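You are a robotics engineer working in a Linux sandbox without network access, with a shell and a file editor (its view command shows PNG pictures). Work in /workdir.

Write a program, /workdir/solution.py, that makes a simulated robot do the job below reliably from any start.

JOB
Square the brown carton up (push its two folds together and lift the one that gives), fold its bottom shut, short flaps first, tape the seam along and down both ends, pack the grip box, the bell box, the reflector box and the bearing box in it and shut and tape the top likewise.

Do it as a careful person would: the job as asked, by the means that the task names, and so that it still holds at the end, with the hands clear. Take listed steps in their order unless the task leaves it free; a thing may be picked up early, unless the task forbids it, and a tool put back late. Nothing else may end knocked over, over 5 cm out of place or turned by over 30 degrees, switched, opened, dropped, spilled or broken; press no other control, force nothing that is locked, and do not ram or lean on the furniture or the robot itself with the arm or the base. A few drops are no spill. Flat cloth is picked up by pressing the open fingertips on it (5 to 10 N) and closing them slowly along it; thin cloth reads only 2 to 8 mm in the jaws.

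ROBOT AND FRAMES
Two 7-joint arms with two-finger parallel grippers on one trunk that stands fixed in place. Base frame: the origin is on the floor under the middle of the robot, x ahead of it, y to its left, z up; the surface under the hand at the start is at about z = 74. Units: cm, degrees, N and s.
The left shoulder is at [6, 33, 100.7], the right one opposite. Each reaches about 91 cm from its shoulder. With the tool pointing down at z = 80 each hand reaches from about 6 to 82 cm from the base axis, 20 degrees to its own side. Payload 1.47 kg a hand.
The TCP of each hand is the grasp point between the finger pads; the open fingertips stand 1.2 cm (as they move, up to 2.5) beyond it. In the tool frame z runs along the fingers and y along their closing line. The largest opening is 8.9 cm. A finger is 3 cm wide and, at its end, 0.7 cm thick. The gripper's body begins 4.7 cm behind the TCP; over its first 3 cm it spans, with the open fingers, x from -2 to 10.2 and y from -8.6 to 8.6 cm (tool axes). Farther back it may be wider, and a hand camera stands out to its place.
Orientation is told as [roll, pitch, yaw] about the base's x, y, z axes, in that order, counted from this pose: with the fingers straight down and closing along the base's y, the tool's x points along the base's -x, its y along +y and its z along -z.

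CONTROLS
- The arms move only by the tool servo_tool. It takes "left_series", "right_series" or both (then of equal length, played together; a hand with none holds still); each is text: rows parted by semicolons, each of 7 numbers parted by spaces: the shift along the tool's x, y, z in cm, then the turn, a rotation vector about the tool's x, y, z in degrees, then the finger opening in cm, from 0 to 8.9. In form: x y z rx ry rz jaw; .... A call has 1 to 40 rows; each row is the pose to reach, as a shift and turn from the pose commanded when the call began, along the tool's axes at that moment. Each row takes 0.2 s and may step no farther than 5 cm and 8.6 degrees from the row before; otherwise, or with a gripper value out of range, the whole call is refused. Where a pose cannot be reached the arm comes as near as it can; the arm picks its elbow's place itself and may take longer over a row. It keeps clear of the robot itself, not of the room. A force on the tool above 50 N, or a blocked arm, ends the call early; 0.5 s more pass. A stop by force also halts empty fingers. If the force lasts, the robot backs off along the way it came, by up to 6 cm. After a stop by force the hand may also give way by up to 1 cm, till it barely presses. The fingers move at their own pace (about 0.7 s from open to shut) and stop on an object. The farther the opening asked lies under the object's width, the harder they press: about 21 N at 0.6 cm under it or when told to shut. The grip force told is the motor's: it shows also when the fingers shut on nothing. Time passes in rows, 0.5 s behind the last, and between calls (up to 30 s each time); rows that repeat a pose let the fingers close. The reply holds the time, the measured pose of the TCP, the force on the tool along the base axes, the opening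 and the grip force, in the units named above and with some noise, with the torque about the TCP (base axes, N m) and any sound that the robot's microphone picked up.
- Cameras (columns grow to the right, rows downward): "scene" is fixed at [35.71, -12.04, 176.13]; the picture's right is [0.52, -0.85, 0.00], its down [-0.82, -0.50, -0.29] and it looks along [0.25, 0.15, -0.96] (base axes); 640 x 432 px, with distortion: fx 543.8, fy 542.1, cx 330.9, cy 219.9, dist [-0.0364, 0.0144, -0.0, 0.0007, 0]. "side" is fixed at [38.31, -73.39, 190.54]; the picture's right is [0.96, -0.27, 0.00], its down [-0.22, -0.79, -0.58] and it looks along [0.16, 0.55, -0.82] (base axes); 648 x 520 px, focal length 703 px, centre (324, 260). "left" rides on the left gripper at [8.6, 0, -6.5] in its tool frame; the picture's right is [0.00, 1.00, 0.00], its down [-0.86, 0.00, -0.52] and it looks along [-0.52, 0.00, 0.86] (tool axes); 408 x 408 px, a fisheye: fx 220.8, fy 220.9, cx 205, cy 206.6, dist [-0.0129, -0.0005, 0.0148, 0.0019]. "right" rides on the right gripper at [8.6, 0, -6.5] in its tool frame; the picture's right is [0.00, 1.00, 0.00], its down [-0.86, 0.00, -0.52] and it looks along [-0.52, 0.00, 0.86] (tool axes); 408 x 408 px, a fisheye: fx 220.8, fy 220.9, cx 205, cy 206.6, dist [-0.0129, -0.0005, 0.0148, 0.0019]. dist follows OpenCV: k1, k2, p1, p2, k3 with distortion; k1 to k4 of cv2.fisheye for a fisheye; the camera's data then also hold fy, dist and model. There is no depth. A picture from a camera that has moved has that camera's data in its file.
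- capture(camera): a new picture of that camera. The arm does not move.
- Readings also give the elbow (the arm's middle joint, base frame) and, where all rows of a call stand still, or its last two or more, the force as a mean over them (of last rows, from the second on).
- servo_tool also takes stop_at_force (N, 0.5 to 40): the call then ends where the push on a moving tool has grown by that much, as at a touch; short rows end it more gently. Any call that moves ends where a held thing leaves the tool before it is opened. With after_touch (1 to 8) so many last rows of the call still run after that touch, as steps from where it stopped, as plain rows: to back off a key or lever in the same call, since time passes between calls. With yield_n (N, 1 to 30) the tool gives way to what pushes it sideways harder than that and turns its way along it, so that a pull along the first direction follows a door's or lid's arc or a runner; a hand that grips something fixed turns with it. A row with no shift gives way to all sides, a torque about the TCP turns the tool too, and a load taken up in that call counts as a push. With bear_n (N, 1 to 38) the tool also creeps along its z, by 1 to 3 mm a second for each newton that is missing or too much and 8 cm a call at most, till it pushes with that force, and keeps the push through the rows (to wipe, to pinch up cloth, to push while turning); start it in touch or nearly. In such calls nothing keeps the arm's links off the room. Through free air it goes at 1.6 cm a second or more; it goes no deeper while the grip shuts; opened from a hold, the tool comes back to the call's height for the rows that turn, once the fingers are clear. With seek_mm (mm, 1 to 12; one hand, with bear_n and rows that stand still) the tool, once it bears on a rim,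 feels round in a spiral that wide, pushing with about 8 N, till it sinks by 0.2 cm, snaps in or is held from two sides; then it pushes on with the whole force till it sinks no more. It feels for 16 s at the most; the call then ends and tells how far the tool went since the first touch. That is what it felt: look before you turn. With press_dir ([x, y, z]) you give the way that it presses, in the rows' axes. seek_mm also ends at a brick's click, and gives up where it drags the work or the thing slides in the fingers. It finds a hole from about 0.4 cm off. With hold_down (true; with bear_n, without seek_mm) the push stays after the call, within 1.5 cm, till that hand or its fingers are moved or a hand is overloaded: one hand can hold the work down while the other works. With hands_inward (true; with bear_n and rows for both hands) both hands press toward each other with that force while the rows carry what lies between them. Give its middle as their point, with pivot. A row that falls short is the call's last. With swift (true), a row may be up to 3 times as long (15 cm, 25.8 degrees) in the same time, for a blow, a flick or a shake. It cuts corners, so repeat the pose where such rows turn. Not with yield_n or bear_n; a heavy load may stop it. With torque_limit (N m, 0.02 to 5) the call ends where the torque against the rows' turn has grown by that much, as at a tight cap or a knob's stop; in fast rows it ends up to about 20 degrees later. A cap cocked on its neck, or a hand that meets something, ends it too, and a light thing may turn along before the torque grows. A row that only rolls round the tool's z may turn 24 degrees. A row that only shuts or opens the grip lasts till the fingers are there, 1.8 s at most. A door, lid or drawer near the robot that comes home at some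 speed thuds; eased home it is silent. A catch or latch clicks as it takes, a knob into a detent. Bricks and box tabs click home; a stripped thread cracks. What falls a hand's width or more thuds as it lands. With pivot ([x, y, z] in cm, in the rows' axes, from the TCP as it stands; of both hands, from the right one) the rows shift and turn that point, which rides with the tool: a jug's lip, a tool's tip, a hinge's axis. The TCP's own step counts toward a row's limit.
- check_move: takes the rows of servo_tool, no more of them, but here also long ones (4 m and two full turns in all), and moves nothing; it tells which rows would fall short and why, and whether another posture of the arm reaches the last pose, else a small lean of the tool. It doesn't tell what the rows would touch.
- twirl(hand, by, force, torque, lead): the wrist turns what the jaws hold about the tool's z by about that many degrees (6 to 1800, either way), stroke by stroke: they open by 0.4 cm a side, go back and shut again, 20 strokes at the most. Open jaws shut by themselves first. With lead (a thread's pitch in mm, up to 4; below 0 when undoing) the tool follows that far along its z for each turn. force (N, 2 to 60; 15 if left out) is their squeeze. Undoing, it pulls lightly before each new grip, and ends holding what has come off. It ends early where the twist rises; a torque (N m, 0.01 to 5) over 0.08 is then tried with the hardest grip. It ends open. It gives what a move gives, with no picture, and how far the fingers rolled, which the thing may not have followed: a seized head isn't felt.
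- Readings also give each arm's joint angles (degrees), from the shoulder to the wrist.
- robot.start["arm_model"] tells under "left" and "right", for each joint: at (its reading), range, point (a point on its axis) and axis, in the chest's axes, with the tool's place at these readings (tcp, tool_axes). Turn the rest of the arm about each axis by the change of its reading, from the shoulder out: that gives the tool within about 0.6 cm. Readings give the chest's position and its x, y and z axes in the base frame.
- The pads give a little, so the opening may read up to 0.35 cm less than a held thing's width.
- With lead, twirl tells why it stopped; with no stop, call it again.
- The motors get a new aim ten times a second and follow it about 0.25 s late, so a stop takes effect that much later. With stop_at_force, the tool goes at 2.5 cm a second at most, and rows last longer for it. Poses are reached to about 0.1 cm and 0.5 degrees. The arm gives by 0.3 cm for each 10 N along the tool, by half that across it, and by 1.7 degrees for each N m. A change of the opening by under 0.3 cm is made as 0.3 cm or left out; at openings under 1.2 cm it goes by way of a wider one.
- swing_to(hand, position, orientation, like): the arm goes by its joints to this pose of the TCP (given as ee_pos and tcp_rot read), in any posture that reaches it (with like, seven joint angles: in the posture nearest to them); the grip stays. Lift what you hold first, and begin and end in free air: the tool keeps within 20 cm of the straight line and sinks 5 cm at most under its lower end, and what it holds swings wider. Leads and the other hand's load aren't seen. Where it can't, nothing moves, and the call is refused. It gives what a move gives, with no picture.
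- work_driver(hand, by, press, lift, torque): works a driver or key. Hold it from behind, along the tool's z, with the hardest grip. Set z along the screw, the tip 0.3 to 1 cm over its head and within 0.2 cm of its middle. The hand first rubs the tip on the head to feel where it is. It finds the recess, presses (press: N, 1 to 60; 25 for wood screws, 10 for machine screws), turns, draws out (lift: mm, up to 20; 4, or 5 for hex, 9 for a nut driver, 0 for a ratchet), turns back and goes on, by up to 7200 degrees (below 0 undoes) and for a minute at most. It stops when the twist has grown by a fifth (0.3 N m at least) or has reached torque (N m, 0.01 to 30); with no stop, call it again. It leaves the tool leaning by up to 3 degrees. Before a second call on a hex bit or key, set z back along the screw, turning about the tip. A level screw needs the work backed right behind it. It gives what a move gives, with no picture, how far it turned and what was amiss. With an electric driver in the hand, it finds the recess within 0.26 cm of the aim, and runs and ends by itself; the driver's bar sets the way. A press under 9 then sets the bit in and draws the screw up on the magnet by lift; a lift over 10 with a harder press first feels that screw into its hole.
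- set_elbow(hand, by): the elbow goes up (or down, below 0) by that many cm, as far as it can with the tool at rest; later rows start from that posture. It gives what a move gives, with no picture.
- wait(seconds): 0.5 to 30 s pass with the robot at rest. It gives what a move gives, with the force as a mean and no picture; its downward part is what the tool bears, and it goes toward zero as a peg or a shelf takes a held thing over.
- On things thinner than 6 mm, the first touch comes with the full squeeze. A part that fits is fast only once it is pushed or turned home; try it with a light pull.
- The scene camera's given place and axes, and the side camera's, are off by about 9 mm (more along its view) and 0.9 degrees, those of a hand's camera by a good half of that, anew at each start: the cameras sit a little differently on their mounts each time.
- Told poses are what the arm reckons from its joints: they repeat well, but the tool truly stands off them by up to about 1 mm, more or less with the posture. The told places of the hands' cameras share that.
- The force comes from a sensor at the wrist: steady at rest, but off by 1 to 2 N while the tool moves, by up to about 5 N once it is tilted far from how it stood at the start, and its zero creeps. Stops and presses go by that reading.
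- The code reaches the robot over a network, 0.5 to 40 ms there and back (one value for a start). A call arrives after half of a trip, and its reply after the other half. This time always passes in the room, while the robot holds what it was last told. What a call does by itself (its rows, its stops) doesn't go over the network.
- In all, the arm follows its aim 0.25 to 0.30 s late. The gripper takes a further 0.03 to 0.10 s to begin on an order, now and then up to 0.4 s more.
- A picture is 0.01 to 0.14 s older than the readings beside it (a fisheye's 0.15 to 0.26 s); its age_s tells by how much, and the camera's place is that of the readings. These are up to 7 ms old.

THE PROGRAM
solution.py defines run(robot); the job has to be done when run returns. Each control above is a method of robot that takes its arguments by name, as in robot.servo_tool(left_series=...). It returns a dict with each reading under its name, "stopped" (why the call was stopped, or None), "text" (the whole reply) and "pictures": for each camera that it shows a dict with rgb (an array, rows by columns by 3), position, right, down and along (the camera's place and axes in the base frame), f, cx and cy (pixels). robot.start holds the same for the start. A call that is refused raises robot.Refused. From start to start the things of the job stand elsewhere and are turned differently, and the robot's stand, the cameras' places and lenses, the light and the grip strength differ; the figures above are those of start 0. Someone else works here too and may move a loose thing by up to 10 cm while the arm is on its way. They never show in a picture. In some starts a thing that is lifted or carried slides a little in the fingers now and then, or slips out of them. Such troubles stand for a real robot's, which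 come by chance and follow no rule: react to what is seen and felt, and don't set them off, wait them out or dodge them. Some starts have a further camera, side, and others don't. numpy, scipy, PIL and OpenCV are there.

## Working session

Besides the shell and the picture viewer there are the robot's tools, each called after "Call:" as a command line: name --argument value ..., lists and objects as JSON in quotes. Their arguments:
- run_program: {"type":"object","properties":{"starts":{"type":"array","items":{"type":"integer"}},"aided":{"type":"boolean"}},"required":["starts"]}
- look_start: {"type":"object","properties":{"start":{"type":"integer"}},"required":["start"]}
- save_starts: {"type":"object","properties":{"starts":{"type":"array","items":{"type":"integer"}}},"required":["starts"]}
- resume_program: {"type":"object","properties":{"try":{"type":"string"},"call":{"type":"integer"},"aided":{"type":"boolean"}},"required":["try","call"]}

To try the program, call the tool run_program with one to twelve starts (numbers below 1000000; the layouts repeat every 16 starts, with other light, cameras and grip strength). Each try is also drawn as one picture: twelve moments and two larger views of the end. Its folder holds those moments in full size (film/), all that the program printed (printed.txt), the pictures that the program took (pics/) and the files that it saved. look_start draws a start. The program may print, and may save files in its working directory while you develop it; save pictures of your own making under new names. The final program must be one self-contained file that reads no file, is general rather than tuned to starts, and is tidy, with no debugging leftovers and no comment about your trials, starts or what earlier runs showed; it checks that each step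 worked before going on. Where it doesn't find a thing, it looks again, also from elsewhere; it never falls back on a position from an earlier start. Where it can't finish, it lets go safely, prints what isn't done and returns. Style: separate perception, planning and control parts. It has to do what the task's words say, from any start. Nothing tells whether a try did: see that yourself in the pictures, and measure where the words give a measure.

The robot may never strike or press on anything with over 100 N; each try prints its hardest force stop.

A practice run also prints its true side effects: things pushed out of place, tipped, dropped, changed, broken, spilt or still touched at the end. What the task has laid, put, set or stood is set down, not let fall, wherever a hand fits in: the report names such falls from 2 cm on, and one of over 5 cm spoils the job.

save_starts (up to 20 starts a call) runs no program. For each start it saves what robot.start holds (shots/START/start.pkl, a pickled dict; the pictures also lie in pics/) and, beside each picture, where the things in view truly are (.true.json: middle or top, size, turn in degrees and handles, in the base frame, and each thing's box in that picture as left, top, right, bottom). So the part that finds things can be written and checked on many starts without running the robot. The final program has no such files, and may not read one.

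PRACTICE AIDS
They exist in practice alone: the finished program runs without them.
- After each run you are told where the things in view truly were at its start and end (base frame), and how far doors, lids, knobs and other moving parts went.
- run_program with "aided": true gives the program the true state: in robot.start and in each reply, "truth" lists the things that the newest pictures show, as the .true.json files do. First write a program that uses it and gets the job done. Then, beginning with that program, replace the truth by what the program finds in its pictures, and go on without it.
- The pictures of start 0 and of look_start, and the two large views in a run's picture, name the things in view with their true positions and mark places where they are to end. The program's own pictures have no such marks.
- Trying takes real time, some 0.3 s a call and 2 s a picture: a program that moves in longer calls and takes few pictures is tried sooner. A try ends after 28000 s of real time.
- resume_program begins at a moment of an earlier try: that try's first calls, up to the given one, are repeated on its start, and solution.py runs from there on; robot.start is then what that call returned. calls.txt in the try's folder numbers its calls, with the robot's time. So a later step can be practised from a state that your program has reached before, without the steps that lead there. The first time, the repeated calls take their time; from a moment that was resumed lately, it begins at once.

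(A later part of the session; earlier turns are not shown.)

View /tmp/a.png

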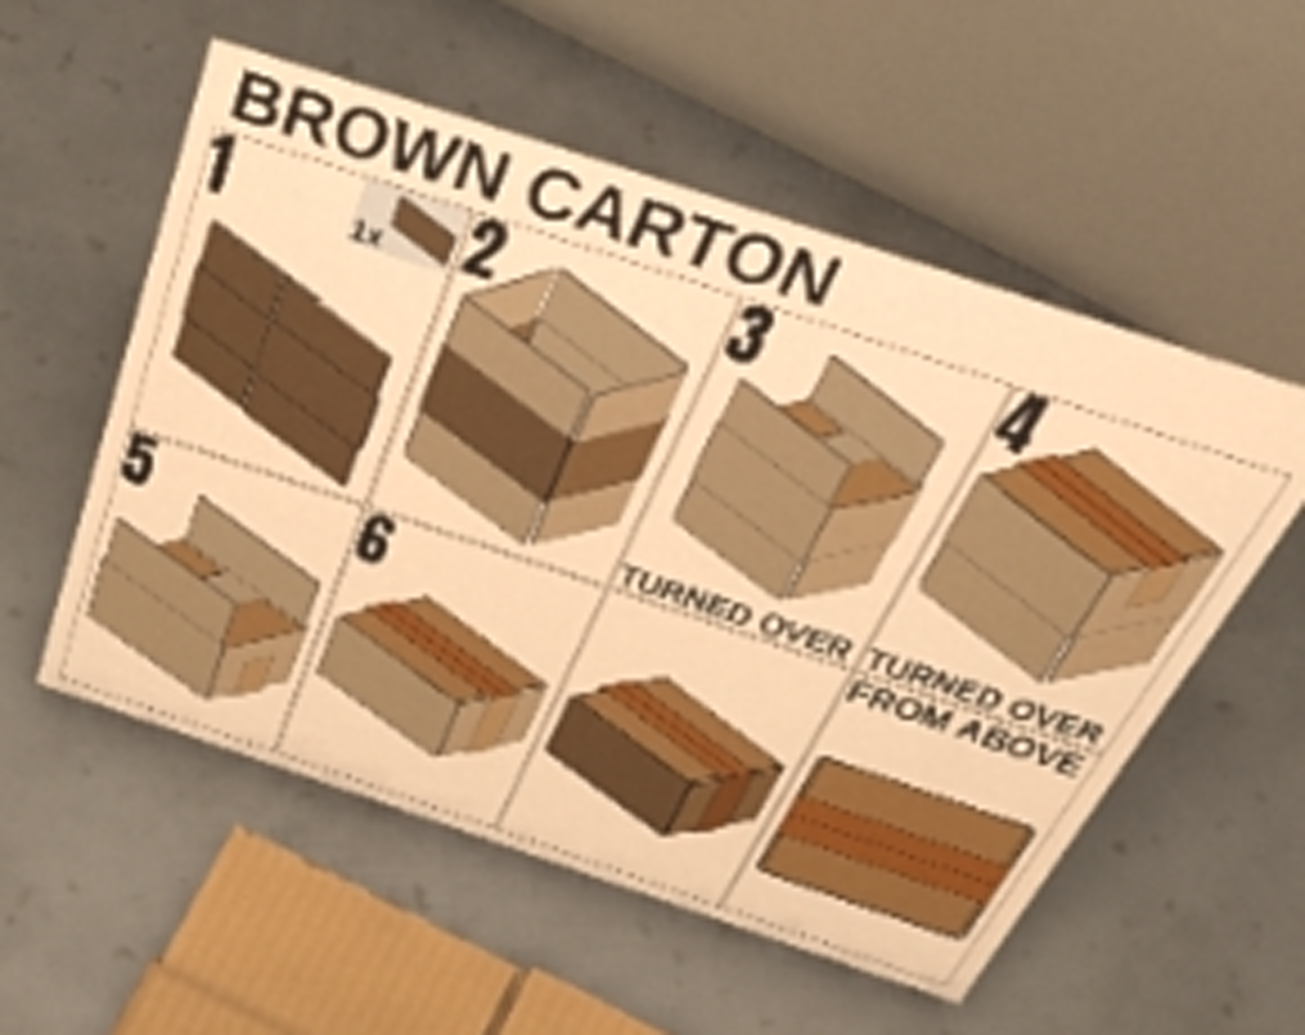

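View /tmp/b.png

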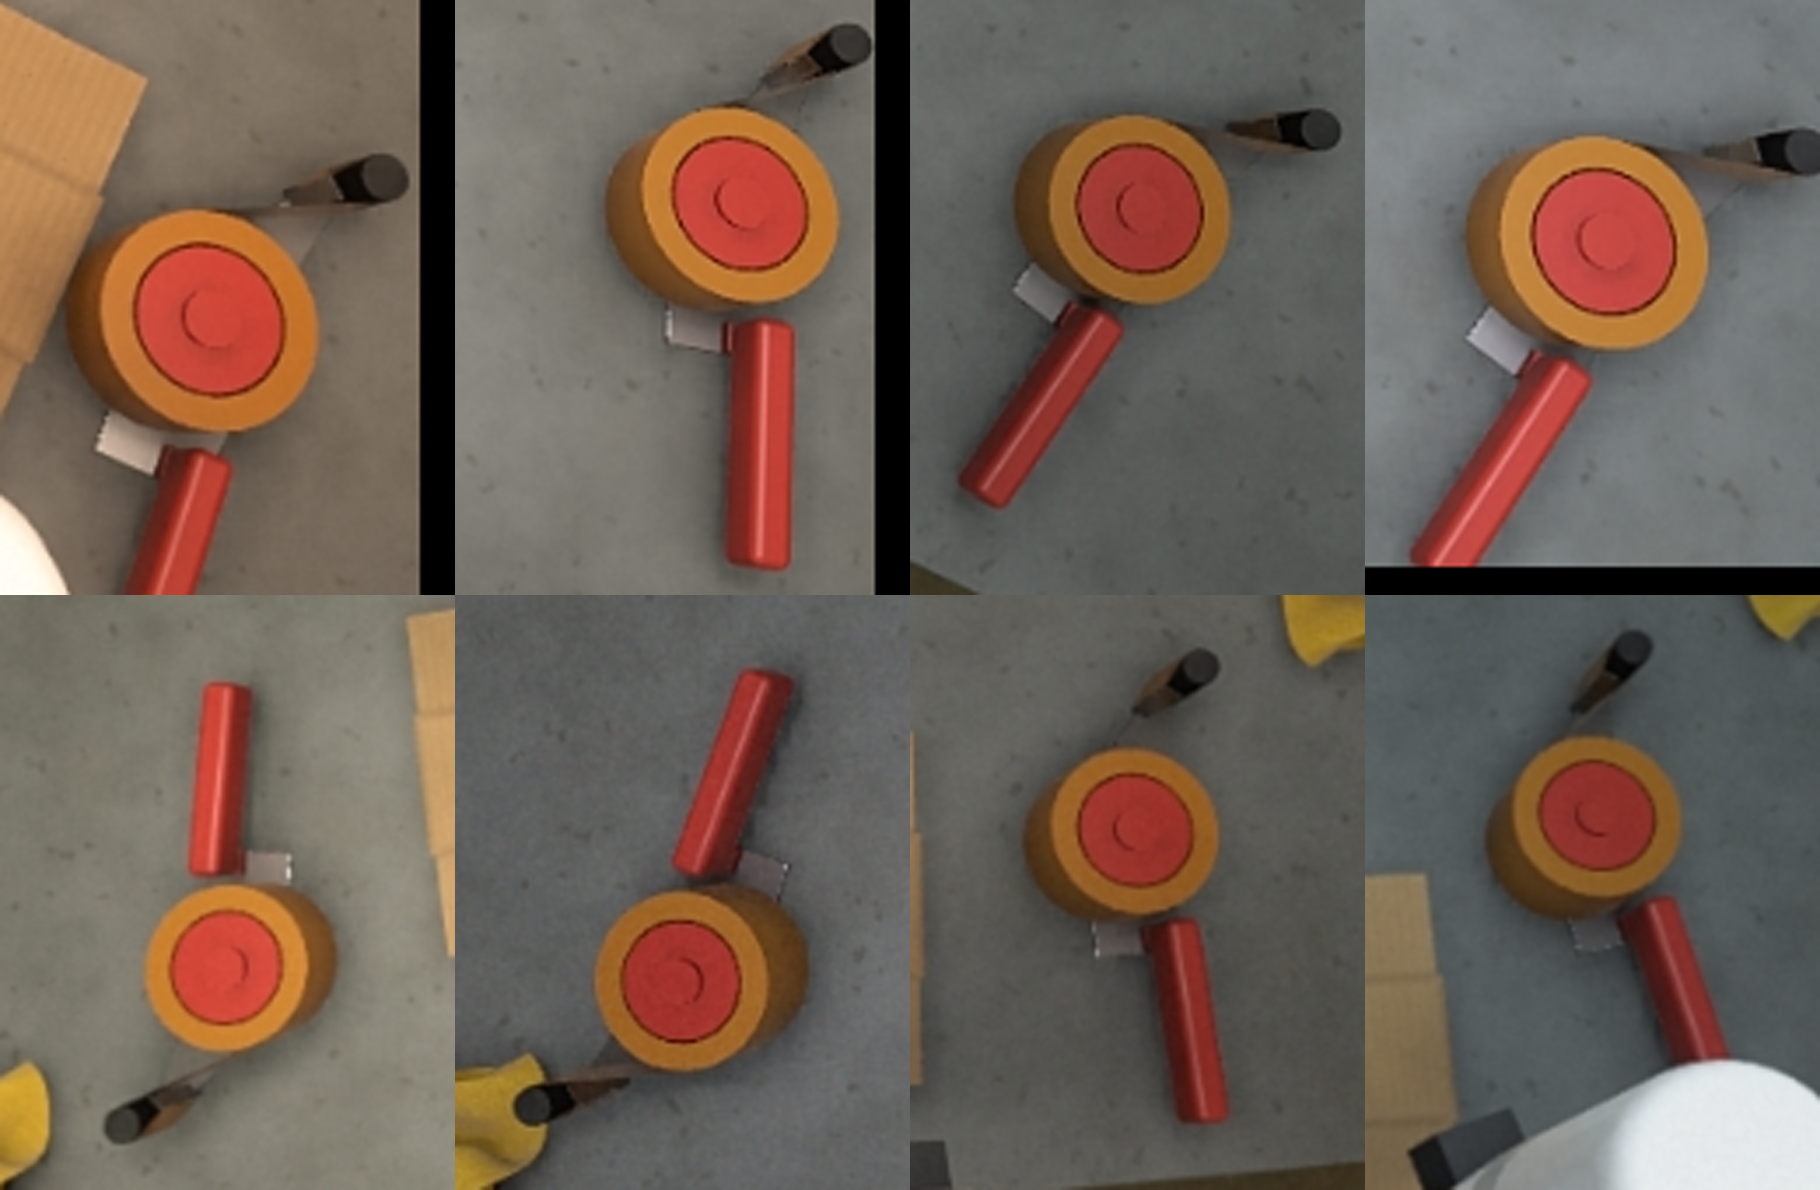

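```bash
cd /workdir; python3 - <<'E'
import json,glob
for i in (14,15,4):
    th={}
    for f in glob.glob(f'shots/{i}/pics/*.true.json'):
        for t in json.load(open(f))['things']: th[t['name']]=t
    print(i)
    for n in sorted(th):
        if 'carton' in n or 'shirt' in n: print({k:v for k,v in th[n].items() if k!='box'})
E
```

```text
14
{'name': 'brown carton back bottom flap', 'centre': [50.1, -27.0, 75.1], 'handles': [[47.4, -30.2, 75.1]], 'moves': 'turns', 'axis': [0.0, -1.0, 0.0], 'pivot': [53.6, -27.0, 75.1], 'now': 0.0, 'shut_open': [90.0, 0.0]}
{'name': 'brown carton back top flap', 'centre': [66.8, -27.0, 75.1], 'handles': [[69.6, -27.0, 75.1]], 'moves': 'turns', 'axis': [0.0, 1.0, 0.0], 'pivot': [63.3, -27.0, 75.1], 'now': 0.0, 'shut_open': [90.0, 0.0]}
{'name': 'brown carton back wall', 'centre': [58.5, -27.0, 75.1], 'moves': 'turns', 'axis': [-1.0, 0.0, 0.0], 'pivot': [58.5, -37.0, 74.9], 'now': 178.0, 'shut_open': [90.0, 0.0]}
{'name': 'brown carton front bottom flap', 'centre': [50.1, -13.0, 74.2], 'handles': [[47.3, -9.7, 74.2]], 'moves': 'turns', 'axis': [0.0, 1.0, 0.0], 'pivot': [53.6, -13.0, 74.2], 'now': 0.0, 'shut_open': [90.0, 0.0]}
{'name': 'brown carton front top flap', 'centre': [66.8, -13.0, 74.2], 'handles': [[69.6, -13.0, 74.2]], 'moves': 'turns', 'axis': [0.0, -1.0, 0.0], 'pivot': [63.3, -13.0, 74.2], 'now': 0.0, 'shut_open': [90.0, 0.0]}
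{'name': 'brown carton inside', 'top': [54.2, -13.0, 81.3], 'size': [18.8, 12.8], 'yaw': -90.0}
{'name': 'brown carton left bottom flap', 'centre': [50.5, -10.0, 74.8], 'handles': [[47.7, -12.2, 74.9]], 'moves': 'turns', 'axis': [0.0, -1.0, 0.03], 'pivot': [54.0, -10.0, 74.8], 'now': 0.0, 'shut_open': [90.0, 0.0]}
{'name': 'brown carton left top flap', 'centre': [66.4, -10.0, 74.8], 'handles': [[69.2, -10.0, 74.8]], 'moves': 'turns', 'axis': [0.0, 1.0, -0.03], 'pivot': [62.9, -10.0, 74.8], 'now': 0.0, 'shut_open': [90.0, 0.0]}
{'name': 'brown carton left wall', 'centre': [58.5, -10.0, 74.8], 'moves': 'turns', 'axis': [-1.0, 0.0, 0.0], 'pivot': [58.5, -17.0, 74.9], 'now': 2.0, 'shut_open': [90.0, 0.0]}
{'name': 'brown carton right bottom flap', 'centre': [50.5, -30.0, 74.4], 'handles': [[47.7, -27.8, 74.3]], 'moves': 'turns', 'axis': [0.0, 1.0, -0.03], 'pivot': [54.0, -30.0, 74.4], 'now': -0.0, 'shut_open': [90.0, 0.0]}
{'name': 'brown carton right wall', 'centre': [58.5, -30.0, 74.4], 'moves': 'turns', 'axis': [-1.0, 0.0, 0.0], 'pivot': [58.5, -23.0, 74.3], 'now': 2.0, 'shut_open': [90.0, 0.0]}
15
{'name': 'brown carton', 'centre': [59.2, -17.9, 74.2], 'size': [20.0, 9.6, 0.4], 'yaw': -103.0, 'tilt': 0, 'foot_top_z': [74.0, 74.3]}
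{'name': 'brown carton back bottom flap', 'centre': [47.8, -29.6, 75.1], 'handles': [[44.5, -32.1, 75.1]], 'moves': 'turns', 'axis': [-0.23, -0.97, 0.0], 'pivot': [51.3, -30.4, 75.1], 'now': 0.0, 'shut_open': [90.0, 0.0]}
{'name': 'brown carton back top flap', 'centre': [64.2, -33.4, 75.1], 'handles': [[66.8, -34.0, 75.1]], 'moves': 'turns', 'axis': [0.23, 0.97, 0.0], 'pivot': [60.7, -32.6, 75.1], 'now': 0.0, 'shut_open': [90.0, 0.0]}
{'name': 'brown carton back wall', 'centre': [56.0, -31.5, 75.1], 'moves': 'turns', 'axis': [-0.97, 0.23, 0.0], 'pivot': [53.7, -41.2, 74.9], 'now': 178.0, 'shut_open': [90.0, 0.0]}
{'name': 'brown carton front bottom flap', 'centre': [51.0, -16.0, 74.2], 'handles': [[49.1, -12.2, 74.2]], 'moves': 'turns', 'axis': [0.23, 0.97, 0.0], 'pivot': [54.5, -16.8, 74.2], 'now': 0.0, 'shut_open': [90.0, 0.0]}
{'name': 'brown carton inside', 'top': [55.1, -16.9, 81.3], 'size': [18.8, 12.8], 'yaw': -103.0}
{'name': 'brown carton left bottom flap', 'centre': [52.1, -13.1, 74.8], 'handles': [[48.9, -14.7, 74.9]], 'moves': 'turns', 'axis': [-0.23, -0.97, 0.03], 'pivot': [55.6, -13.9, 74.8], 'now': 0.0, 'shut_open': [90.0, 0.0]}
{'name': 'brown carton left wall', 'centre': [59.9, -14.9, 74.8], 'moves': 'turns', 'axis': [-0.97, 0.23, 0.0], 'pivot': [58.3, -21.8, 74.9], 'now': 2.0, 'shut_open': [90.0, 0.0]}
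{'name': 'brown carton right bottom flap', 'centre': [47.5, -32.6, 74.4], 'handles': [[45.4, -29.8, 74.3]], 'moves': 'turns', 'axis': [0.23, 0.97, -0.03], 'pivot': [51.0, -33.4, 74.4], 'now': -0.0, 'shut_open': [90.0, 0.0]}
{'name': 'brown carton right top flap', 'centre': [63.1, -36.2, 74.4], 'handles': [[65.8, -36.9, 74.4]], 'moves': 'turns', 'axis': [-0.23, -0.97, 0.03], 'pivot': [59.6, -35.4, 74.4], 'now': -0.0, 'shut_open': [90.0, 0.0]}
{'name': 'brown carton right wall', 'centre': [55.3, -34.4, 74.4], 'moves': 'turns', 'axis': [-0.97, 0.23, 0.0], 'pivot': [56.9, -27.6, 74.3], 'now': 2.0, 'shut_open': [90.0, 0.0]}
4
{'name': 'brown carton', 'centre': [66.0, -17.8, 74.2], 'size': [20.0, 9.6, 0.4], 'yaw': -87.0, 'tilt': 0, 'foot_top_z': [74.0, 74.3]}
{'name': 'brown carton back bottom flap', 'centre': [58.4, -32.2, 75.1], 'handles': [[55.8, -35.6, 75.1]], 'moves': 'turns', 'axis': [0.05, -1.0, 0.0], 'pivot': [61.9, -32.0, 75.1], 'now': 0.0, 'shut_open': [90.0, 0.0]}
{'name': 'brown carton back wall', 'centre': [66.7, -31.8, 75.1], 'moves': 'turns', 'axis': [-1.0, -0.05, 0.0], 'pivot': [67.2, -41.8, 74.9], 'now': 178.0, 'shut_open': [90.0, 0.0]}
{'name': 'brown carton front bottom flap', 'centre': [57.7, -18.2, 74.2], 'handles': [[54.8, -15.1, 74.2]], 'moves': 'turns', 'axis': [-0.05, 1.0, 0.0], 'pivot': [61.2, -18.0, 74.2], 'now': 0.0, 'shut_open': [90.0, 0.0]}
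{'name': 'brown carton inside', 'top': [61.8, -18.0, 81.3], 'size': [18.8, 12.8], 'yaw': -87.0}
{'name': 'brown carton left bottom flap', 'centre': [57.9, -15.2, 74.8], 'handles': [[55.3, -17.6, 74.9]], 'moves': 'turns', 'axis': [0.05, -1.0, 0.03], 'pivot': [61.5, -15.0, 74.8], 'now': 0.0, 'shut_open': [90.0, 0.0]}
{'name': 'brown carton left top flap', 'centre': [73.9, -14.4, 74.8], 'handles': [[76.6, -14.2, 74.8]], 'moves': 'turns', 'axis': [-0.05, 1.0, -0.03], 'pivot': [70.3, -14.6, 74.8], 'now': 0.0, 'shut_open': [90.0, 0.0]}
{'name': 'brown carton left wall', 'centre': [65.9, -14.8, 74.8], 'moves': 'turns', 'axis': [-1.0, -0.05, 0.0], 'pivot': [66.2, -21.8, 74.9], 'now': 2.0, 'shut_open': [90.0, 0.0]}
{'name': 'brown carton right bottom flap', 'centre': [58.9, -35.2, 74.4], 'handles': [[56.1, -33.1, 74.3]], 'moves': 'turns', 'axis': [-0.05, 1.0, -0.03], 'pivot': [62.5, -35.0, 74.4], 'now': -0.0, 'shut_open': [90.0, 0.0]}
{'name': 'brown carton right wall', 'centre': [66.9, -34.8, 74.4], 'moves': 'turns', 'axis': [-1.0, -0.05, 0.0], 'pivot': [66.5, -27.8, 74.3], 'now': 2.0, 'shut_open': [90.0, 0.0]}
{'name': 'teal painting t-shirt', 'centre': [90.1, 38.7, 77.1], 'corners': [[82.0, 36.0, 78.0], [97.2, 28.4, 74.2], [99.3, 43.7, 74.1], [85.1, 49.1, 74.8]], 'top_z': 84.2, 'own_corners': [[86.7, 37.4, 74.7], [89.4, 37.1, 74.1], [95.9, 30.2, 74.1], [87.3, 48.9, 74.1]], 'lies_open': 0.21, 'neck': [94.5, 40.5, 74.2]}
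```

```bash
mkdir -p /workdir/dev && cd /workdir/dev && cat > lib0.py <<'E'
import math, pickle, json, time
import numpy as np, cv2
from scipy.spatial.transform import Rotation as Rot, Slerp

R0 = np.diag([-1.0, 1.0, -1.0])
X, Y, Z = np.eye(3)
def vec(*a): return np.array(a, float)
def unit(v): v = np.asarray(v, float); return v / np.linalg.norm(v)
def rot(axis, deg): return Rot.from_rotvec(unit(axis) * math.radians(deg)).as_matrix()
def from_rpy(rpy): return Rot.from_euler('xyz', rpy, degrees=True).as_matrix() @ R0
def to_rpy(R): return Rot.from_matrix(R @ R0.T).as_euler('xyz', degrees=True)
def angle_between(Ra, Rb): return math.degrees(Rot.from_matrix(Ra.T @ Rb).magnitude())
def tool_axes(z, x=None, y=None):
    z = unit(z)
    if x is not None:
        x = np.asarray(x, float); x = unit(x - z * (x @ z)); y = np.cross(z, x)
    else:
        y = np.asarray(y, float); y = unit(y - z * (y @ z)); x = np.cross(y, z)
    return np.column_stack([x, y, z])
def r1(v, n=1): return np.round(np.asarray(v, float), n).tolist()
HANDS = ('left', 'right')

class Rig:
    def __init__(s, robot):
        s.robot = robot; s.last = robot.start; s.truth = {}; s.n = 0; s.verbose = True
        s.cmd = {h: s.pose(h) for h in HANDS}
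        s.jaw = {h: min(8.9, s.last[h + '_gripper_width']) for h in HANDS}
        s.note(robot.start)
    def note(s, r):
        s.last = r
        t = r.get('truth')
        if t:
            if isinstance(t, dict): t = t.get('things', t)
            for k in t: s.truth[k['name']] = dict(k, t=r['clock'])
    def pose(s, h): return vec(*s.last[h + '_ee_pos']), from_rpy(s.last[h + '_tcp_rot'])
    def force(s, h): return vec(*s.last[h + '_wrist_force'])
    def state(s, h):
        L = s.last
        return f"{h[0]} p{r1(L[h+'_ee_pos'],2)} r{r1(L[h+'_tcp_rot'])} F{r1(L[h+'_wrist_force'])} T{r1(L[h+'_wrist_torque'],2)} w{L[h+'_gripper_width']} g{L[h+'_grip_force']}"
    def look(s, *cams):
        out = []
        for c in cams:
            r = s.robot.capture(camera=c); s.note(r); s.n += 1
            out.append(r['pictures'][c])
        return out
    def play(s, paths, tag='', **opt):
        """paths: hand -> list of (p, R, jaw)"""
        n = max(len(v) for v in paths.values())
        for i in range(0, n, 40):
            kw = {}; ends = {}
            for h, rows in paths.items():
                rows = (rows + [rows[-1]] * (n - len(rows)))[i:i + 40]
                p0, Rc = s.cmd[h]; txt = []
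                for p, R, j in rows:
                    d = Rc.T @ (p - p0); w = Rot.from_matrix(Rc.T @ R).as_rotvec(degrees=True)
                    txt.append(' '.join(f'{v:.3f}' for v in (*d, *w, j)))
                kw[h + '_series'] = '; '.join(txt); ends[h] = rows[-1]
            r = s.robot.servo_tool(**kw, **opt); s.note(r); s.n += 1
            for h, (p, R, j) in ends.items():
                s.jaw[h] = j
                pm, Rm = s.pose(h)
                if r['stopped'] or 'bear_n' in opt or 'yield_n' in opt or np.linalg.norm(pm - p) > 1.5: s.cmd[h] = (pm, Rm)
                else: s.cmd[h] = (p, R)
            if s.verbose:
                print(f"[{s.n}] {r['clock']:.1f} {tag}", ' | '.join(s.state(h) + f" e{np.linalg.norm(s.pose(h)[0]-ends[h][0]):.2f}" for h in paths), r['stopped'] or '')
                extra = [l for l in r['text'].split('\n') if l and not l.startswith(('left_', 'right_', 'chest', 'clock'))]
                if extra: print('      ', ' / '.join(extra)[:400])
            if r['stopped']: break
        return r
    def line(s, h, pts, step=2.5, turn=6.0, start=None):
        p0, Ra = start or s.cmd[h]; j0 = s.jaw[h]; rows = []
        for q in pts:
            p = p0 if q[0] is None else np.asarray(q[0], float)
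            R = Ra if len(q) < 2 or q[1] is None else q[1]
            j = j0 if len(q) < 3 or q[2] is None else q[2]
            n = max(1, math.ceil(np.linalg.norm(p - p0) / step), math.ceil(angle_between(Ra, R) / turn))
            w = Rot.from_matrix(Ra.T @ R).as_rotvec()
            for k in range(1, n + 1):
                rows.append((p0 + (p - p0) * k / n, Ra @ Rot.from_rotvec(w * k / n).as_matrix(), j))
            p0, Ra, j0 = p, R, j
        return rows
    def move(s, h, p=None, R=None, jaw=None, step=2.5, turn=6.0, tag='', **opt):
        return s.play({h: s.line(h, [(p, R, jaw)], step, turn)}, tag, **opt)
    def via(s, h, pts, step=2.5, turn=6.0, tag='', **opt):
        return s.play({h: s.line(h, pts, step, turn)}, tag, **opt)
    def both(s, L, Rr, step=2.5, turn=6.0, tag='', **opt):
        return s.play({'left': s.line('left', L, step, turn), 'right': s.line('right', Rr, step, turn)}, tag, **opt)
    def swing(s, h, p, R, like=None, tag=''):
        kw = dict(hand=h, position=r1(p, 3), orientation=r1(to_rpy(R), 3))
        if like is not None: kw['like'] = r1(like)
        r = s.robot.swing_to(**kw); s.note(r); s.n += 1; s.cmd[h] = (np.asarray(p, float), R)
        print(f"[{s.n}] {r['clock']:.1f} swing {tag}", s.state(h), r[h + '_joint angles'], r['stopped'] or '')
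        return r
    def wait(s, t):
        r = s.robot.wait(seconds=t); s.note(r); s.n += 1; return r
    def cam_at(s, h, eye, target, xhint):
        """tool pose that puts the hand camera at eye looking at target"""
        a = unit(np.asarray(target, float) - eye)
        C = tool_axes(a, x=xhint)
        R = C @ rot(Y, 31.1)
        return np.asarray(eye, float) - R @ vec(8.6, 0, -6.5), R
    def show(s, *keys):
        for n, t in sorted(s.truth.items()):
            if any(k in n for k in keys):
                print('    T', n.replace('brown carton', 'C'), {k: v for k, v in t.items() if k not in ('name', 'box', 'moves', 'shut_open', 'handles', 'axis')})
    def flaps(s):
        o = []
        for n, t in sorted(s.truth.items()):
            if 'now' in t and 'carton' in n:
                w = n.split(); o.append(''.join(x[0] for x in w[2:4]).upper() + f"={t['now']:.0f}" + ('' if t['t'] >= s.last['clock'] - 3 else '?'))
        c = s.truth.get('brown carton'); i = s.truth.get('brown carton inside')
        print('    ANG', ' '.join(o), '| C', c and (c['centre'], c['yaw'], c['tilt']), '| in', i and (i['top'], i['yaw']))
E
cat > mk.sh <<'E'
#!/bin/bash
cd /workdir/dev; cat "$@" > /workdir/solution.py; python3 -m py_compile /workdir/solution.py && echo ok
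E
chmod +x mk.sh
cat > e1.py <<'E'
def run(robot):
    import os
    print(os.getcwd(), os.listdir('.'), [m for m in dir(robot) if not m.startswith('_')])
    g = Rig(robot)
    g.show('gun')
    c = vec(66, -46.3, 76.9)
    t0=time.time()
    views = [(vec(60,-46,100), vec(63,-46.3,76), -X),
             (vec(68,-47,91), vec(72,-47,76), -X),
             (vec(55,-46,92), vec(58,-46,76), -X),
             (vec(66,-34,88), vec(73,-47,77), Y),
             (vec(68,-60,88), vec(73,-47,77), -Y),
             (vec(62,-62,86), vec(64,-47,77), -Y)]
    for eye, tg, xh in views:
        p, R = g.cam_at('right', eye, tg, xh)
        print('target', r1(p), r1(to_rpy(R)))
        up = g.cmd['right'][0].copy(); up[2] = max(up[2], 92)
        hi = p.copy(); hi[2] = max(hi[2], 92)
        p[2] = max(p[2], 83)
        r = g.via('right', [(up,), (hi, R), (p,)], step=4, turn=8)
        print(list(r['pictures']), time.time()-t0)
        g.look('right')
        print(time.time()-t0)
    print(r['text'])
E
./mk.sh lib0.py e1.py
```

```text
ok
```

Call:
run_program --starts '[0]' --aided true

```text
start 0: the program crashed; ended at 4 s after 2 calls; force stops 0; side effects: none; picture: runs/002_start0/film.png
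truly, at the start (base frame, cm): grip box middle [62.0, 15.3, 75.9], turned 177.0 degrees; brown carton inside top [59.3, -15.4, 81.3], turned -87.0 degrees; bell box middle [62.7, 28.3, 76.4], turned 177.0 degrees; reflector box middle [53.4, 28.8, 75.7], turned 177.0 degrees; bearing box middle [52.8, 16.3, 75.9], turned 177.0 degrees; brown carton left bottom flap middle [55.4, -12.6, 74.8], turned to 0.0 degrees (shut 90.0, open 0.0); brown carton front bottom flap middle [55.2, -15.6, 74.2], turned to 0.0 degrees (shut 90.0, open 0.0); brown carton back bottom flap middle [55.9, -29.6, 75.1], turned to 0.0 degrees (shut 90.0, open 0.0); brown carton left wall middle [63.4, -12.2, 74.8], turned to 2.0 degrees (shut 90.0, open 0.0); black spares tray middle [57.8, 21.1, 74.7], turned 177.0 degrees; brown carton back wall middle [64.2, -29.2, 75.1], turned to 178.0 degrees (shut 90.0, open 0.0); brown carton left top flap middle [71.4, -11.8, 74.8], turned to 0.0 degrees (shut 90.0, open 0.0); brown carton front top flap middle [71.9, -14.8, 74.2], turned to 0.0 degrees (shut 90.0, open 0.0); brown carton back top flap middle [72.6, -28.8, 75.1], turned to 0.0 degrees (shut 90.0, open 0.0); red tape gun middle [62.0, -46.3, 76.9], turned 7.0 degrees
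truly, at the end (base frame, cm): grip box middle [62.0, 15.3, 75.9], turned 177.0 degrees; brown carton inside top [59.3, -15.4, 81.3], turned -87.0 degrees; bell box middle [62.7, 28.3, 76.4], turned 177.0 degrees; reflector box middle [53.4, 28.8, 75.7], turned 177.0 degrees; bearing box middle [52.8, 16.3, 75.9], turned 177.0 degrees; red tape gun middle [62.0, -46.3, 76.9], turned 7.0 degrees; brown carton back wall middle [64.2, -29.2, 75.1], turned to 178.0 degrees (shut 90.0, open 0.0); brown carton back bottom flap middle [55.9, -29.6, 75.1], turned to 0.0 degrees (shut 90.0, open 0.0); brown carton back top flap middle [72.6, -28.8, 75.1], turned to 0.0 degrees (shut 90.0, open 0.0); brown carton front bottom flap middle [55.2, -15.6, 74.2], turned to 0.0 degrees (shut 90.0, open 0.0); brown carton front top flap middle [71.9, -14.8, 74.2], turned to 0.0 degrees (shut 90.0, open 0.0); black spares tray middle [57.8, 21.1, 74.7], turned 177.0 degrees; brown carton left wall middle [63.4, -12.2, 74.8], turned to 2.0 degrees (shut 90.0, open 0.0); brown carton left bottom flap middle [55.4, -12.6, 74.8], turned to 0.0 degrees (shut 90.0, open 0.0); brown carton left top flap middle [71.4, -11.8, 74.8], turned to 0.0 degrees (shut 90.0, open 0.0); yellow duster middle [81.8, -77.4, 76.0], its own corners [[87.6, -74.2, 74.1], [91.5, -82.0, 74.1], [82.2, -74.8, 78.7], [76.0, -70.0, 74.1]], 21% lying open
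truly, parts that move: brown carton left bottom flap turns from 90 (shut) to 0 (open) degrees: 0 at the start, 0 to 0 on the way, 0 at the end; brown carton front bottom flap turns from 90 (shut) to 0 (open) degrees: 0 at the start, 0 to 0 on the way, 0 at the end; brown carton back bottom flap turns from 90 (shut) to 0 (open) degrees: 0 at the start, 0 to 0 on the way, 0 at the end; brown carton left wall turns from 90 (shut) to 0 (open) degrees: 2 at the start, 2 to 2 on the way, 2 at the end; brown carton back wall turns from 90 (shut) to 0 (open) degrees: 178 at the start, 178 to 178 on the way, 178 at the end; brown carton left top flap turns from 90 (shut) to 0 (open) degrees: 0 at the start, 0 to 0 on the way, 0 at the end; brown carton front top flap turns from 90 (shut) to 0 (open) degrees: 0 at the start, 0 to 0 on the way, 0 at the end; brown carton back top flap turns from 90 (shut) to 0 (open) degrees: 0 at the start, 0 to 0 on the way, 0 at the end
/workdir/runs/002_start0 ['.link', 'solution.py', 'printed.txt', 'pics'] ['Refused', 'start']
    T red tape gun {'centre': [62.0, -46.3, 76.9], 'size': [30.7, 12.5, 5.8], 'yaw': 7.0, 'tilt': 0, 'foot_top_z': [74.0, 79.8], 't': 0.0}
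target [65.2, -46.1, 90.6] [-0.8, 24.0, -0.3]
[1] 3.6  r p[64.31, -45.09, 92.36] r[-0.5, 23.1, -0.2] F[0.0, 0.9, -0.1] T[-0.12, -0.01, 0.02] w8.88 g0.2 e2.26 
       right hand out of reach, approached as far as the arm can: row 11 (row 11: joint 7 at its end (1 is at the shoulder); short by 1.5 cm and 1.0 degrees) / right joints allow a turn about the tool's z of: [350.0, 0.0]
[] 3.187628746032715
Traceback (most recent call last):
  File "solution.py", line 134, in run
    g.look('right')
    ~~~~~~^^^^^^^^^
  File "solution.py", line 43, in look
    r = s.robot.capture(camera=c); s.note(r); s.n += 1
                                   ~~~~~~^^^
  File "solution.py", line 34, in note
    for k in t: s.truth[k['name']] = dict(k, t=r['clock'])
                                               ~^^^^^^^^^
KeyError: 'clock'
```

```bash
cd /workdir/dev && python3 - <<'E'
s=open('lib0.py').read()
s=s.replace("        s.last = r\n","        if 'clock' in r: s.last = r\n").replace("t=r['clock'])","t=s.last['clock'])")
open('lib0.py','w').write(s)
E
cat > e1.py <<'E'
def run(robot):
    g = Rig(robot)
    t0=time.time()
    r = robot.capture(camera='right'); print({k:v for k,v in r.items() if k not in ('pictures','truth')}, time.time()-t0)
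    views = [(vec(63,-44,102), vec(63,-46.3,76), Y),
             (vec(72,-43,92), vec(73,-47,76), Y),
             (vec(57,-44,92), vec(58,-47,76), Y),
             (vec(71,-35,87), vec(73,-47,77), Y),
             (vec(82,-44,90), vec(73,-47,77), X),
             (vec(74,-58,88), vec(73,-47,77), -Y+0.3*X),
             (vec(60,-60,88), vec(62,-47,77), -Y+0.3*X)]
    for eye, tg, xh in views:
        p, R = g.cam_at('right', eye, tg, xh)
        print('target', r1(p), r1(to_rpy(R)))
        up = g.cmd['right'][0].copy(); up[2] = max(up[2], 92)
        hi = p.copy(); hi[2] = max(hi[2], 92)
        p[2] = max(p[2], 82)
        r = g.via('right', [(up,), (hi, R), (p,)], step=4, turn=8)
        print(r['right_joint angles'], time.time()-t0)
        g.look('right')
        print(time.time()-t0)
    print(r['text'])
E
./mk.sh lib0.py e1.py
```

```text
ok
```

Call:
run_program --starts '[0]' --aided true

```text
start 0: the program ran to its end; ended at 21 s after 15 calls; force stops 0; side effects: none; picture: runs/003_start0/film.png
truly, at the start (base frame, cm): grip box middle [62.0, 15.3, 75.9], turned 177.0 degrees; brown carton inside top [59.3, -15.4, 81.3], turned -87.0 degrees; bell box middle [62.7, 28.3, 76.4], turned 177.0 degrees; reflector box middle [53.4, 28.8, 75.7], turned 177.0 degrees; bearing box middle [52.8, 16.3, 75.9], turned 177.0 degrees; brown carton left bottom flap middle [55.4, -12.6, 74.8], turned to 0.0 degrees (shut 90.0, open 0.0); brown carton front bottom flap middle [55.2, -15.6, 74.2], turned to 0.0 degrees (shut 90.0, open 0.0); brown carton back bottom flap middle [55.9, -29.6, 75.1], turned to 0.0 degrees (shut 90.0, open 0.0); brown carton left wall middle [63.4, -12.2, 74.8], turned to 2.0 degrees (shut 90.0, open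 0.0); black spares tray middle [57.8, 21.1, 74.7], turned 177.0 degrees; brown carton back wall middle [64.2, -29.2, 75.1], turned to 178.0 degrees (shut 90.0, open 0.0); brown carton left top flap middle [71.4, -11.8, 74.8], turned to 0.0 degrees (shut 90.0, open 0.0); brown carton front top flap middle [71.9, -14.8, 74.2], turned to 0.0 degrees (shut 90.0, open 0.0); brown carton back top flap middle [72.6, -28.8, 75.1], turned to 0.0 degrees (shut 90.0, open 0.0); red tape gun middle [62.0, -46.3, 76.9], turned 7.0 degrees
truly, at the end (base frame, cm): grip box middle [62.0, 15.3, 75.9], turned 177.0 degrees; brown carton inside top [59.3, -15.4, 81.3], turned -87.0 degrees; bell box middle [62.7, 28.3, 76.4], turned 177.0 degrees; reflector box middle [53.4, 28.8, 75.7], turned 177.0 degrees; bearing box middle [52.8, 16.3, 75.9], turned 177.0 degrees; red tape gun middle [62.0, -46.3, 76.9], turned 7.0 degrees; brown carton right bottom flap middle [56.4, -32.6, 74.4], turned to -0.0 degrees (shut 90.0, open 0.0); brown carton back bottom flap middle [55.9, -29.6, 75.1], turned to 0.0 degrees (shut 90.0, open 0.0); brown carton back wall middle [64.2, -29.2, 75.1], turned to 178.0 degrees (shut 90.0, open 0.0); brown carton back top flap middle [72.6, -28.8, 75.1], turned to 0.0 degrees (shut 90.0, open 0.0); brown carton front bottom flap middle [55.2, -15.6, 74.2], turned to 0.0 degrees (shut 90.0, open 0.0); yellow duster middle [81.8, -77.4, 76.0], its own corners [[87.6, -74.2, 74.1], [91.5, -82.0, 74.1], [82.2, -74.8, 78.7], [76.0, -70.0, 74.1]], 21% lying open; black spares tray middle [57.8, 21.1, 74.7], turned 177.0 degrees; brown carton left bottom flap middle [55.4, -12.6, 74.8], turned to 0.0 degrees (shut 90.0, open 0.0); brown carton front top flap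 middle [71.9, -14.8, 74.2], turned to 0.0 degrees (shut 90.0, open 0.0); brown carton left wall middle [63.4, -12.2, 74.8], turned to 2.0 degrees (shut 90.0, open 0.0)
truly, parts that move: brown carton left bottom flap turns from 90 (shut) to 0 (open) degrees: 0 at the start, 0 to 0 on the way, 0 at the end; brown carton front bottom flap turns from 90 (shut) to 0 (open) degrees: 0 at the start, 0 to 0 on the way, 0 at the end; brown carton back bottom flap turns from 90 (shut) to 0 (open) degrees: 0 at the start, 0 to 0 on the way, 0 at the end; brown carton left wall turns from 90 (shut) to 0 (open) degrees: 2 at the start, 2 to 2 on the way, 2 at the end; brown carton back wall turns from 90 (shut) to 0 (open) degrees: 178 at the start, 178 to 178 on the way, 178 at the end; brown carton left top flap turns from 90 (shut) to 0 (open) degrees: 0 at the start, 0 to 0 on the way, 0 at the end; brown carton front top flap turns from 90 (shut) to 0 (open) degrees: 0 at the start, 0 to 0 on the way, 0 at the end; brown carton back top flap turns from 90 (shut) to 0 (open) degrees: 0 at the start, 0 to 0 on the way, 0 at the end
n about the tool's z of: [290.0, -80.0]
[140.4, -62.1, -138.5, 56.5, -19.4, 71.8, -100.5] 5.608908176422119
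6.516112565994263
target [57.6, -49.8, 82.9] [3.8, 20.5, -88.7]
[5] 8.2  r p[57.62, -49.71, 82.95] r[3.8, 20.5, -88.7] F[0.7, 0.4, -0.4] T[-0.01, 0.07, 0.05] w8.88 g0.1 e0.09 
       right joints allow a turn about the tool's z of: [300.0, -90.0]
[112.8, -38.3, -130.7, 104.8, -9.8, 53.8, -107.9] 9.37023377418518
10.128233432769775
target [71.7, -45.2, 83.6] [11.9, -18.2, -93.8]
[7] 11.1  r p[71.68, -45.21, 83.63] r[11.7, -18.3, -93.8] F[-1.0, -0.9, 0.5] T[0.15, -0.14, 0.07] w8.88 g0.0 e0.02 
       right joints allow a turn about the tool's z of: [250.0, -110.0]
[147.9, -44.2, -144.9, 86.9, -53.9, 53.5, -62.9] 12.340333700180054
13.344281673431396
target [73.1, -45.4, 84.1] [13.0, -2.8, 179.3]
[9] 14.8  r p[73.08, -45.28, 84.05] r[13.1, -3.0, 179.2] F[-0.9, -0.1, 0.8] T[0.06, -0.14, 0.02] w8.88 g0.1 e0.10 
       right joints allow a turn about the tool's z of: [170.0, -190.0]
[155.5, -58.5, -143.0, 57.2, -45.3, 78.4, 11.1] 15.971654653549194
16.674957036972046
target [72.0, -48.3, 83.7] [-11.6, -12.6, 109.3]
[11] 18.4  r p[72.02, -48.38, 83.75] r[-11.5, -12.5, 109.3] F[0.2, 0.0, 0.7] T[-0.04, 0.03, 0.03] w8.88 g0.0 e0.10 
       right joints allow a turn about the tool's z of: [120.0, -250.0]
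[136.6, -55.9, -138.0, 69.3, -19.1, 62.2, 63.6] 19.64399290084839
20.633373260498047
target [59.1, -50.0, 84.0] [-27.8, -11.3, 112.6]
[13] 20.7  r p[59.12, -49.96, 84.1] r[-27.8, -11.5, 112.6] F[0.6, -0.2, -0.5] T[0.07, 0.04, 0.07] w8.88 g0.1 e0.07 
       right joints allow a turn about the tool's z of: [160.0, -260.0]
[100.5, -36.4, -121.9, 118.9, -3.5, 30.4, 43.3] 22.361850023269653
23.121819257736206
clock: 20.7
left_ee_pos: [40.91, 21.6, 107.37]
left_tcp_rot: [0.0, 0.0, 0.0]
left_wrist_force: [-0.2, 0.1, 0.6]
left_wrist_torque: [-0.01, -0.03, 0.01]
left_gripper_width: 8.88
left_grip_force: 0.1
left_joint angles: [37.0, -22.6, -15.3, 120.8, -5.9, 81.2, -156.2]
left_elbow: [1.59, 38.1, 129.69]
right_ee_pos: [59.12, -49.96, 84.1]
right_tcp_rot: [-27.8, -11.5, 112.6]
right_wrist_force: [0.6, -0.2, -0.5]
right_wrist_torque: [0.07, 0.04, 0.07]
right_gripper_width: 8.88
right_grip_force: 0.1
right_joint angles: [100.5, -36.4, -121.9, 118.9, -3.5, 30.4, 43.3]
right_elbow: [13.91, -51.51, 122.6]
right joints allow a turn about the tool's z of: [160.0, -260.0]
chest position: [-0.0, 0.0, 100.69]
chest axes: [[1.0, -0.0001, 0.0], [0.0001, 1.0, 0.0], [0.0, 0.0, 1.0]]
```

```bash
cd /workdir/dev && cat > mont.py <<'E'
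#!/usr/bin/env python3
"""mont.py RUN [cam] [first:last:step] [cols] [scale] -> /tmp/m.png"""
import sys,glob,cv2,numpy as np,os
run=sorted(glob.glob(f'/workdir/runs/{int(sys.argv[1]):03d}_*'))[0]
cam=sys.argv[2] if len(sys.argv)>2 else ''
if cam=='film': fs=sorted(glob.glob(run+'/film/*'))
else: fs=sorted(f for f in glob.glob(run+'/pics/*.png') if any(c in os.path.basename(f) for c in cam.split(',')) or cam=='all')
if len(sys.argv)>3:
    a=sys.argv[3]
    if ':' in a: fs=fs[slice(*[int(x) if x else None for x in a.split(':')])]
    else: fs=[fs[int(i)] for i in a.split(',')]
cols=int(sys.argv[4]) if len(sys.argv)>4 else 3
sc=float(sys.argv[5]) if len(sys.argv)>5 else 1
crop=[int(x) for x in sys.argv[6].split(',')] if len(sys.argv)>6 else None
ims=[]
for f in fs:
    a=cv2.imread(f)
    if crop: a=a[crop[1]:crop[3],crop[0]:crop[2]]
    a=cv2.resize(a,None,fx=sc,fy=sc,interpolation=cv2.INTER_CUBIC if sc>1 else cv2.INTER_AREA)
    cv2.putText(a,os.path.basename(f)[:-4],(3,14),0,0.5,(0,255,255),1); ims.append(a)
H=max(i.shape[0] for i in ims); W=max(i.shape[1] for i in ims)
rows=(len(ims)+cols-1)//cols
out=np.zeros((rows*H,cols*W,3),np.uint8)
for k,a in enumerate(ims): out[k//cols*H:k//cols*H+a.shape[0],k%cols*W:k%cols*W+a.shape[1]]=a
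cv2.imwrite('/tmp/m.png',out); print([os.path.basename(f) for f in fs],out.shape)
E
chmod +x mont.py; ls /workdir/runs/003_start0 /workdir/runs/003_start0/pics /workdir/runs/003_start0/film; head -5 /workdir/runs/003_start0/printed.txt; ./mont.py 3 right -7: 3 1.5 0,0,408,340
```

```text
/workdir/runs/003_start0:
calls.txt
film
film.png
pics
printed.txt
solution.py

/workdir/runs/003_start0/film:
00_0s.png
01_0s.png
02_6s.png
03_6s.png
04_6s.png
05_11s.png
06_11s.png
07_18s.png
08_18s.png
09_18s.png
10_21s.png
11_21s.png

/workdir/runs/003_start0/pics:
000_left.json
000_left.png
000_right.json
000_right.png
000_scene.json
000_scene.png
000_side.json
000_side.png
001_right.json
001_right.png
003_right.json
003_right.png
006_right.json
006_right.png
008_right.json
008_right.png
011_right.json
011_right.png
013_right.json
013_right.png
016_right.json
016_right.png
018_right.json
018_right.png
{'stopped': None, 'text': 'taken', 'taken': ''} 0.7364706993103027
target [63.0, -48.9, 92.4] [0.0, 26.0, -90.0]
[1] 3.5  r p[62.98, -48.92, 92.35] r[0.1, 25.9, -89.9] F[1.1, -0.3, -0.8] T[0.1, 0.13, 0.09] w8.88 g0.2 e0.06 
       right joints allow a turn about the tool's z of: [290.0, -90.0]
[121.6, -44.7, -129.0, 78.5, -8.4, 77.1, -102.6] 3.5026490688323975
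['003_right.png', '006_right.png', '008_right.png', '011_right.png', '013_right.png', '016_right.png', '018_right.png'] (1530, 1836, 3)
```

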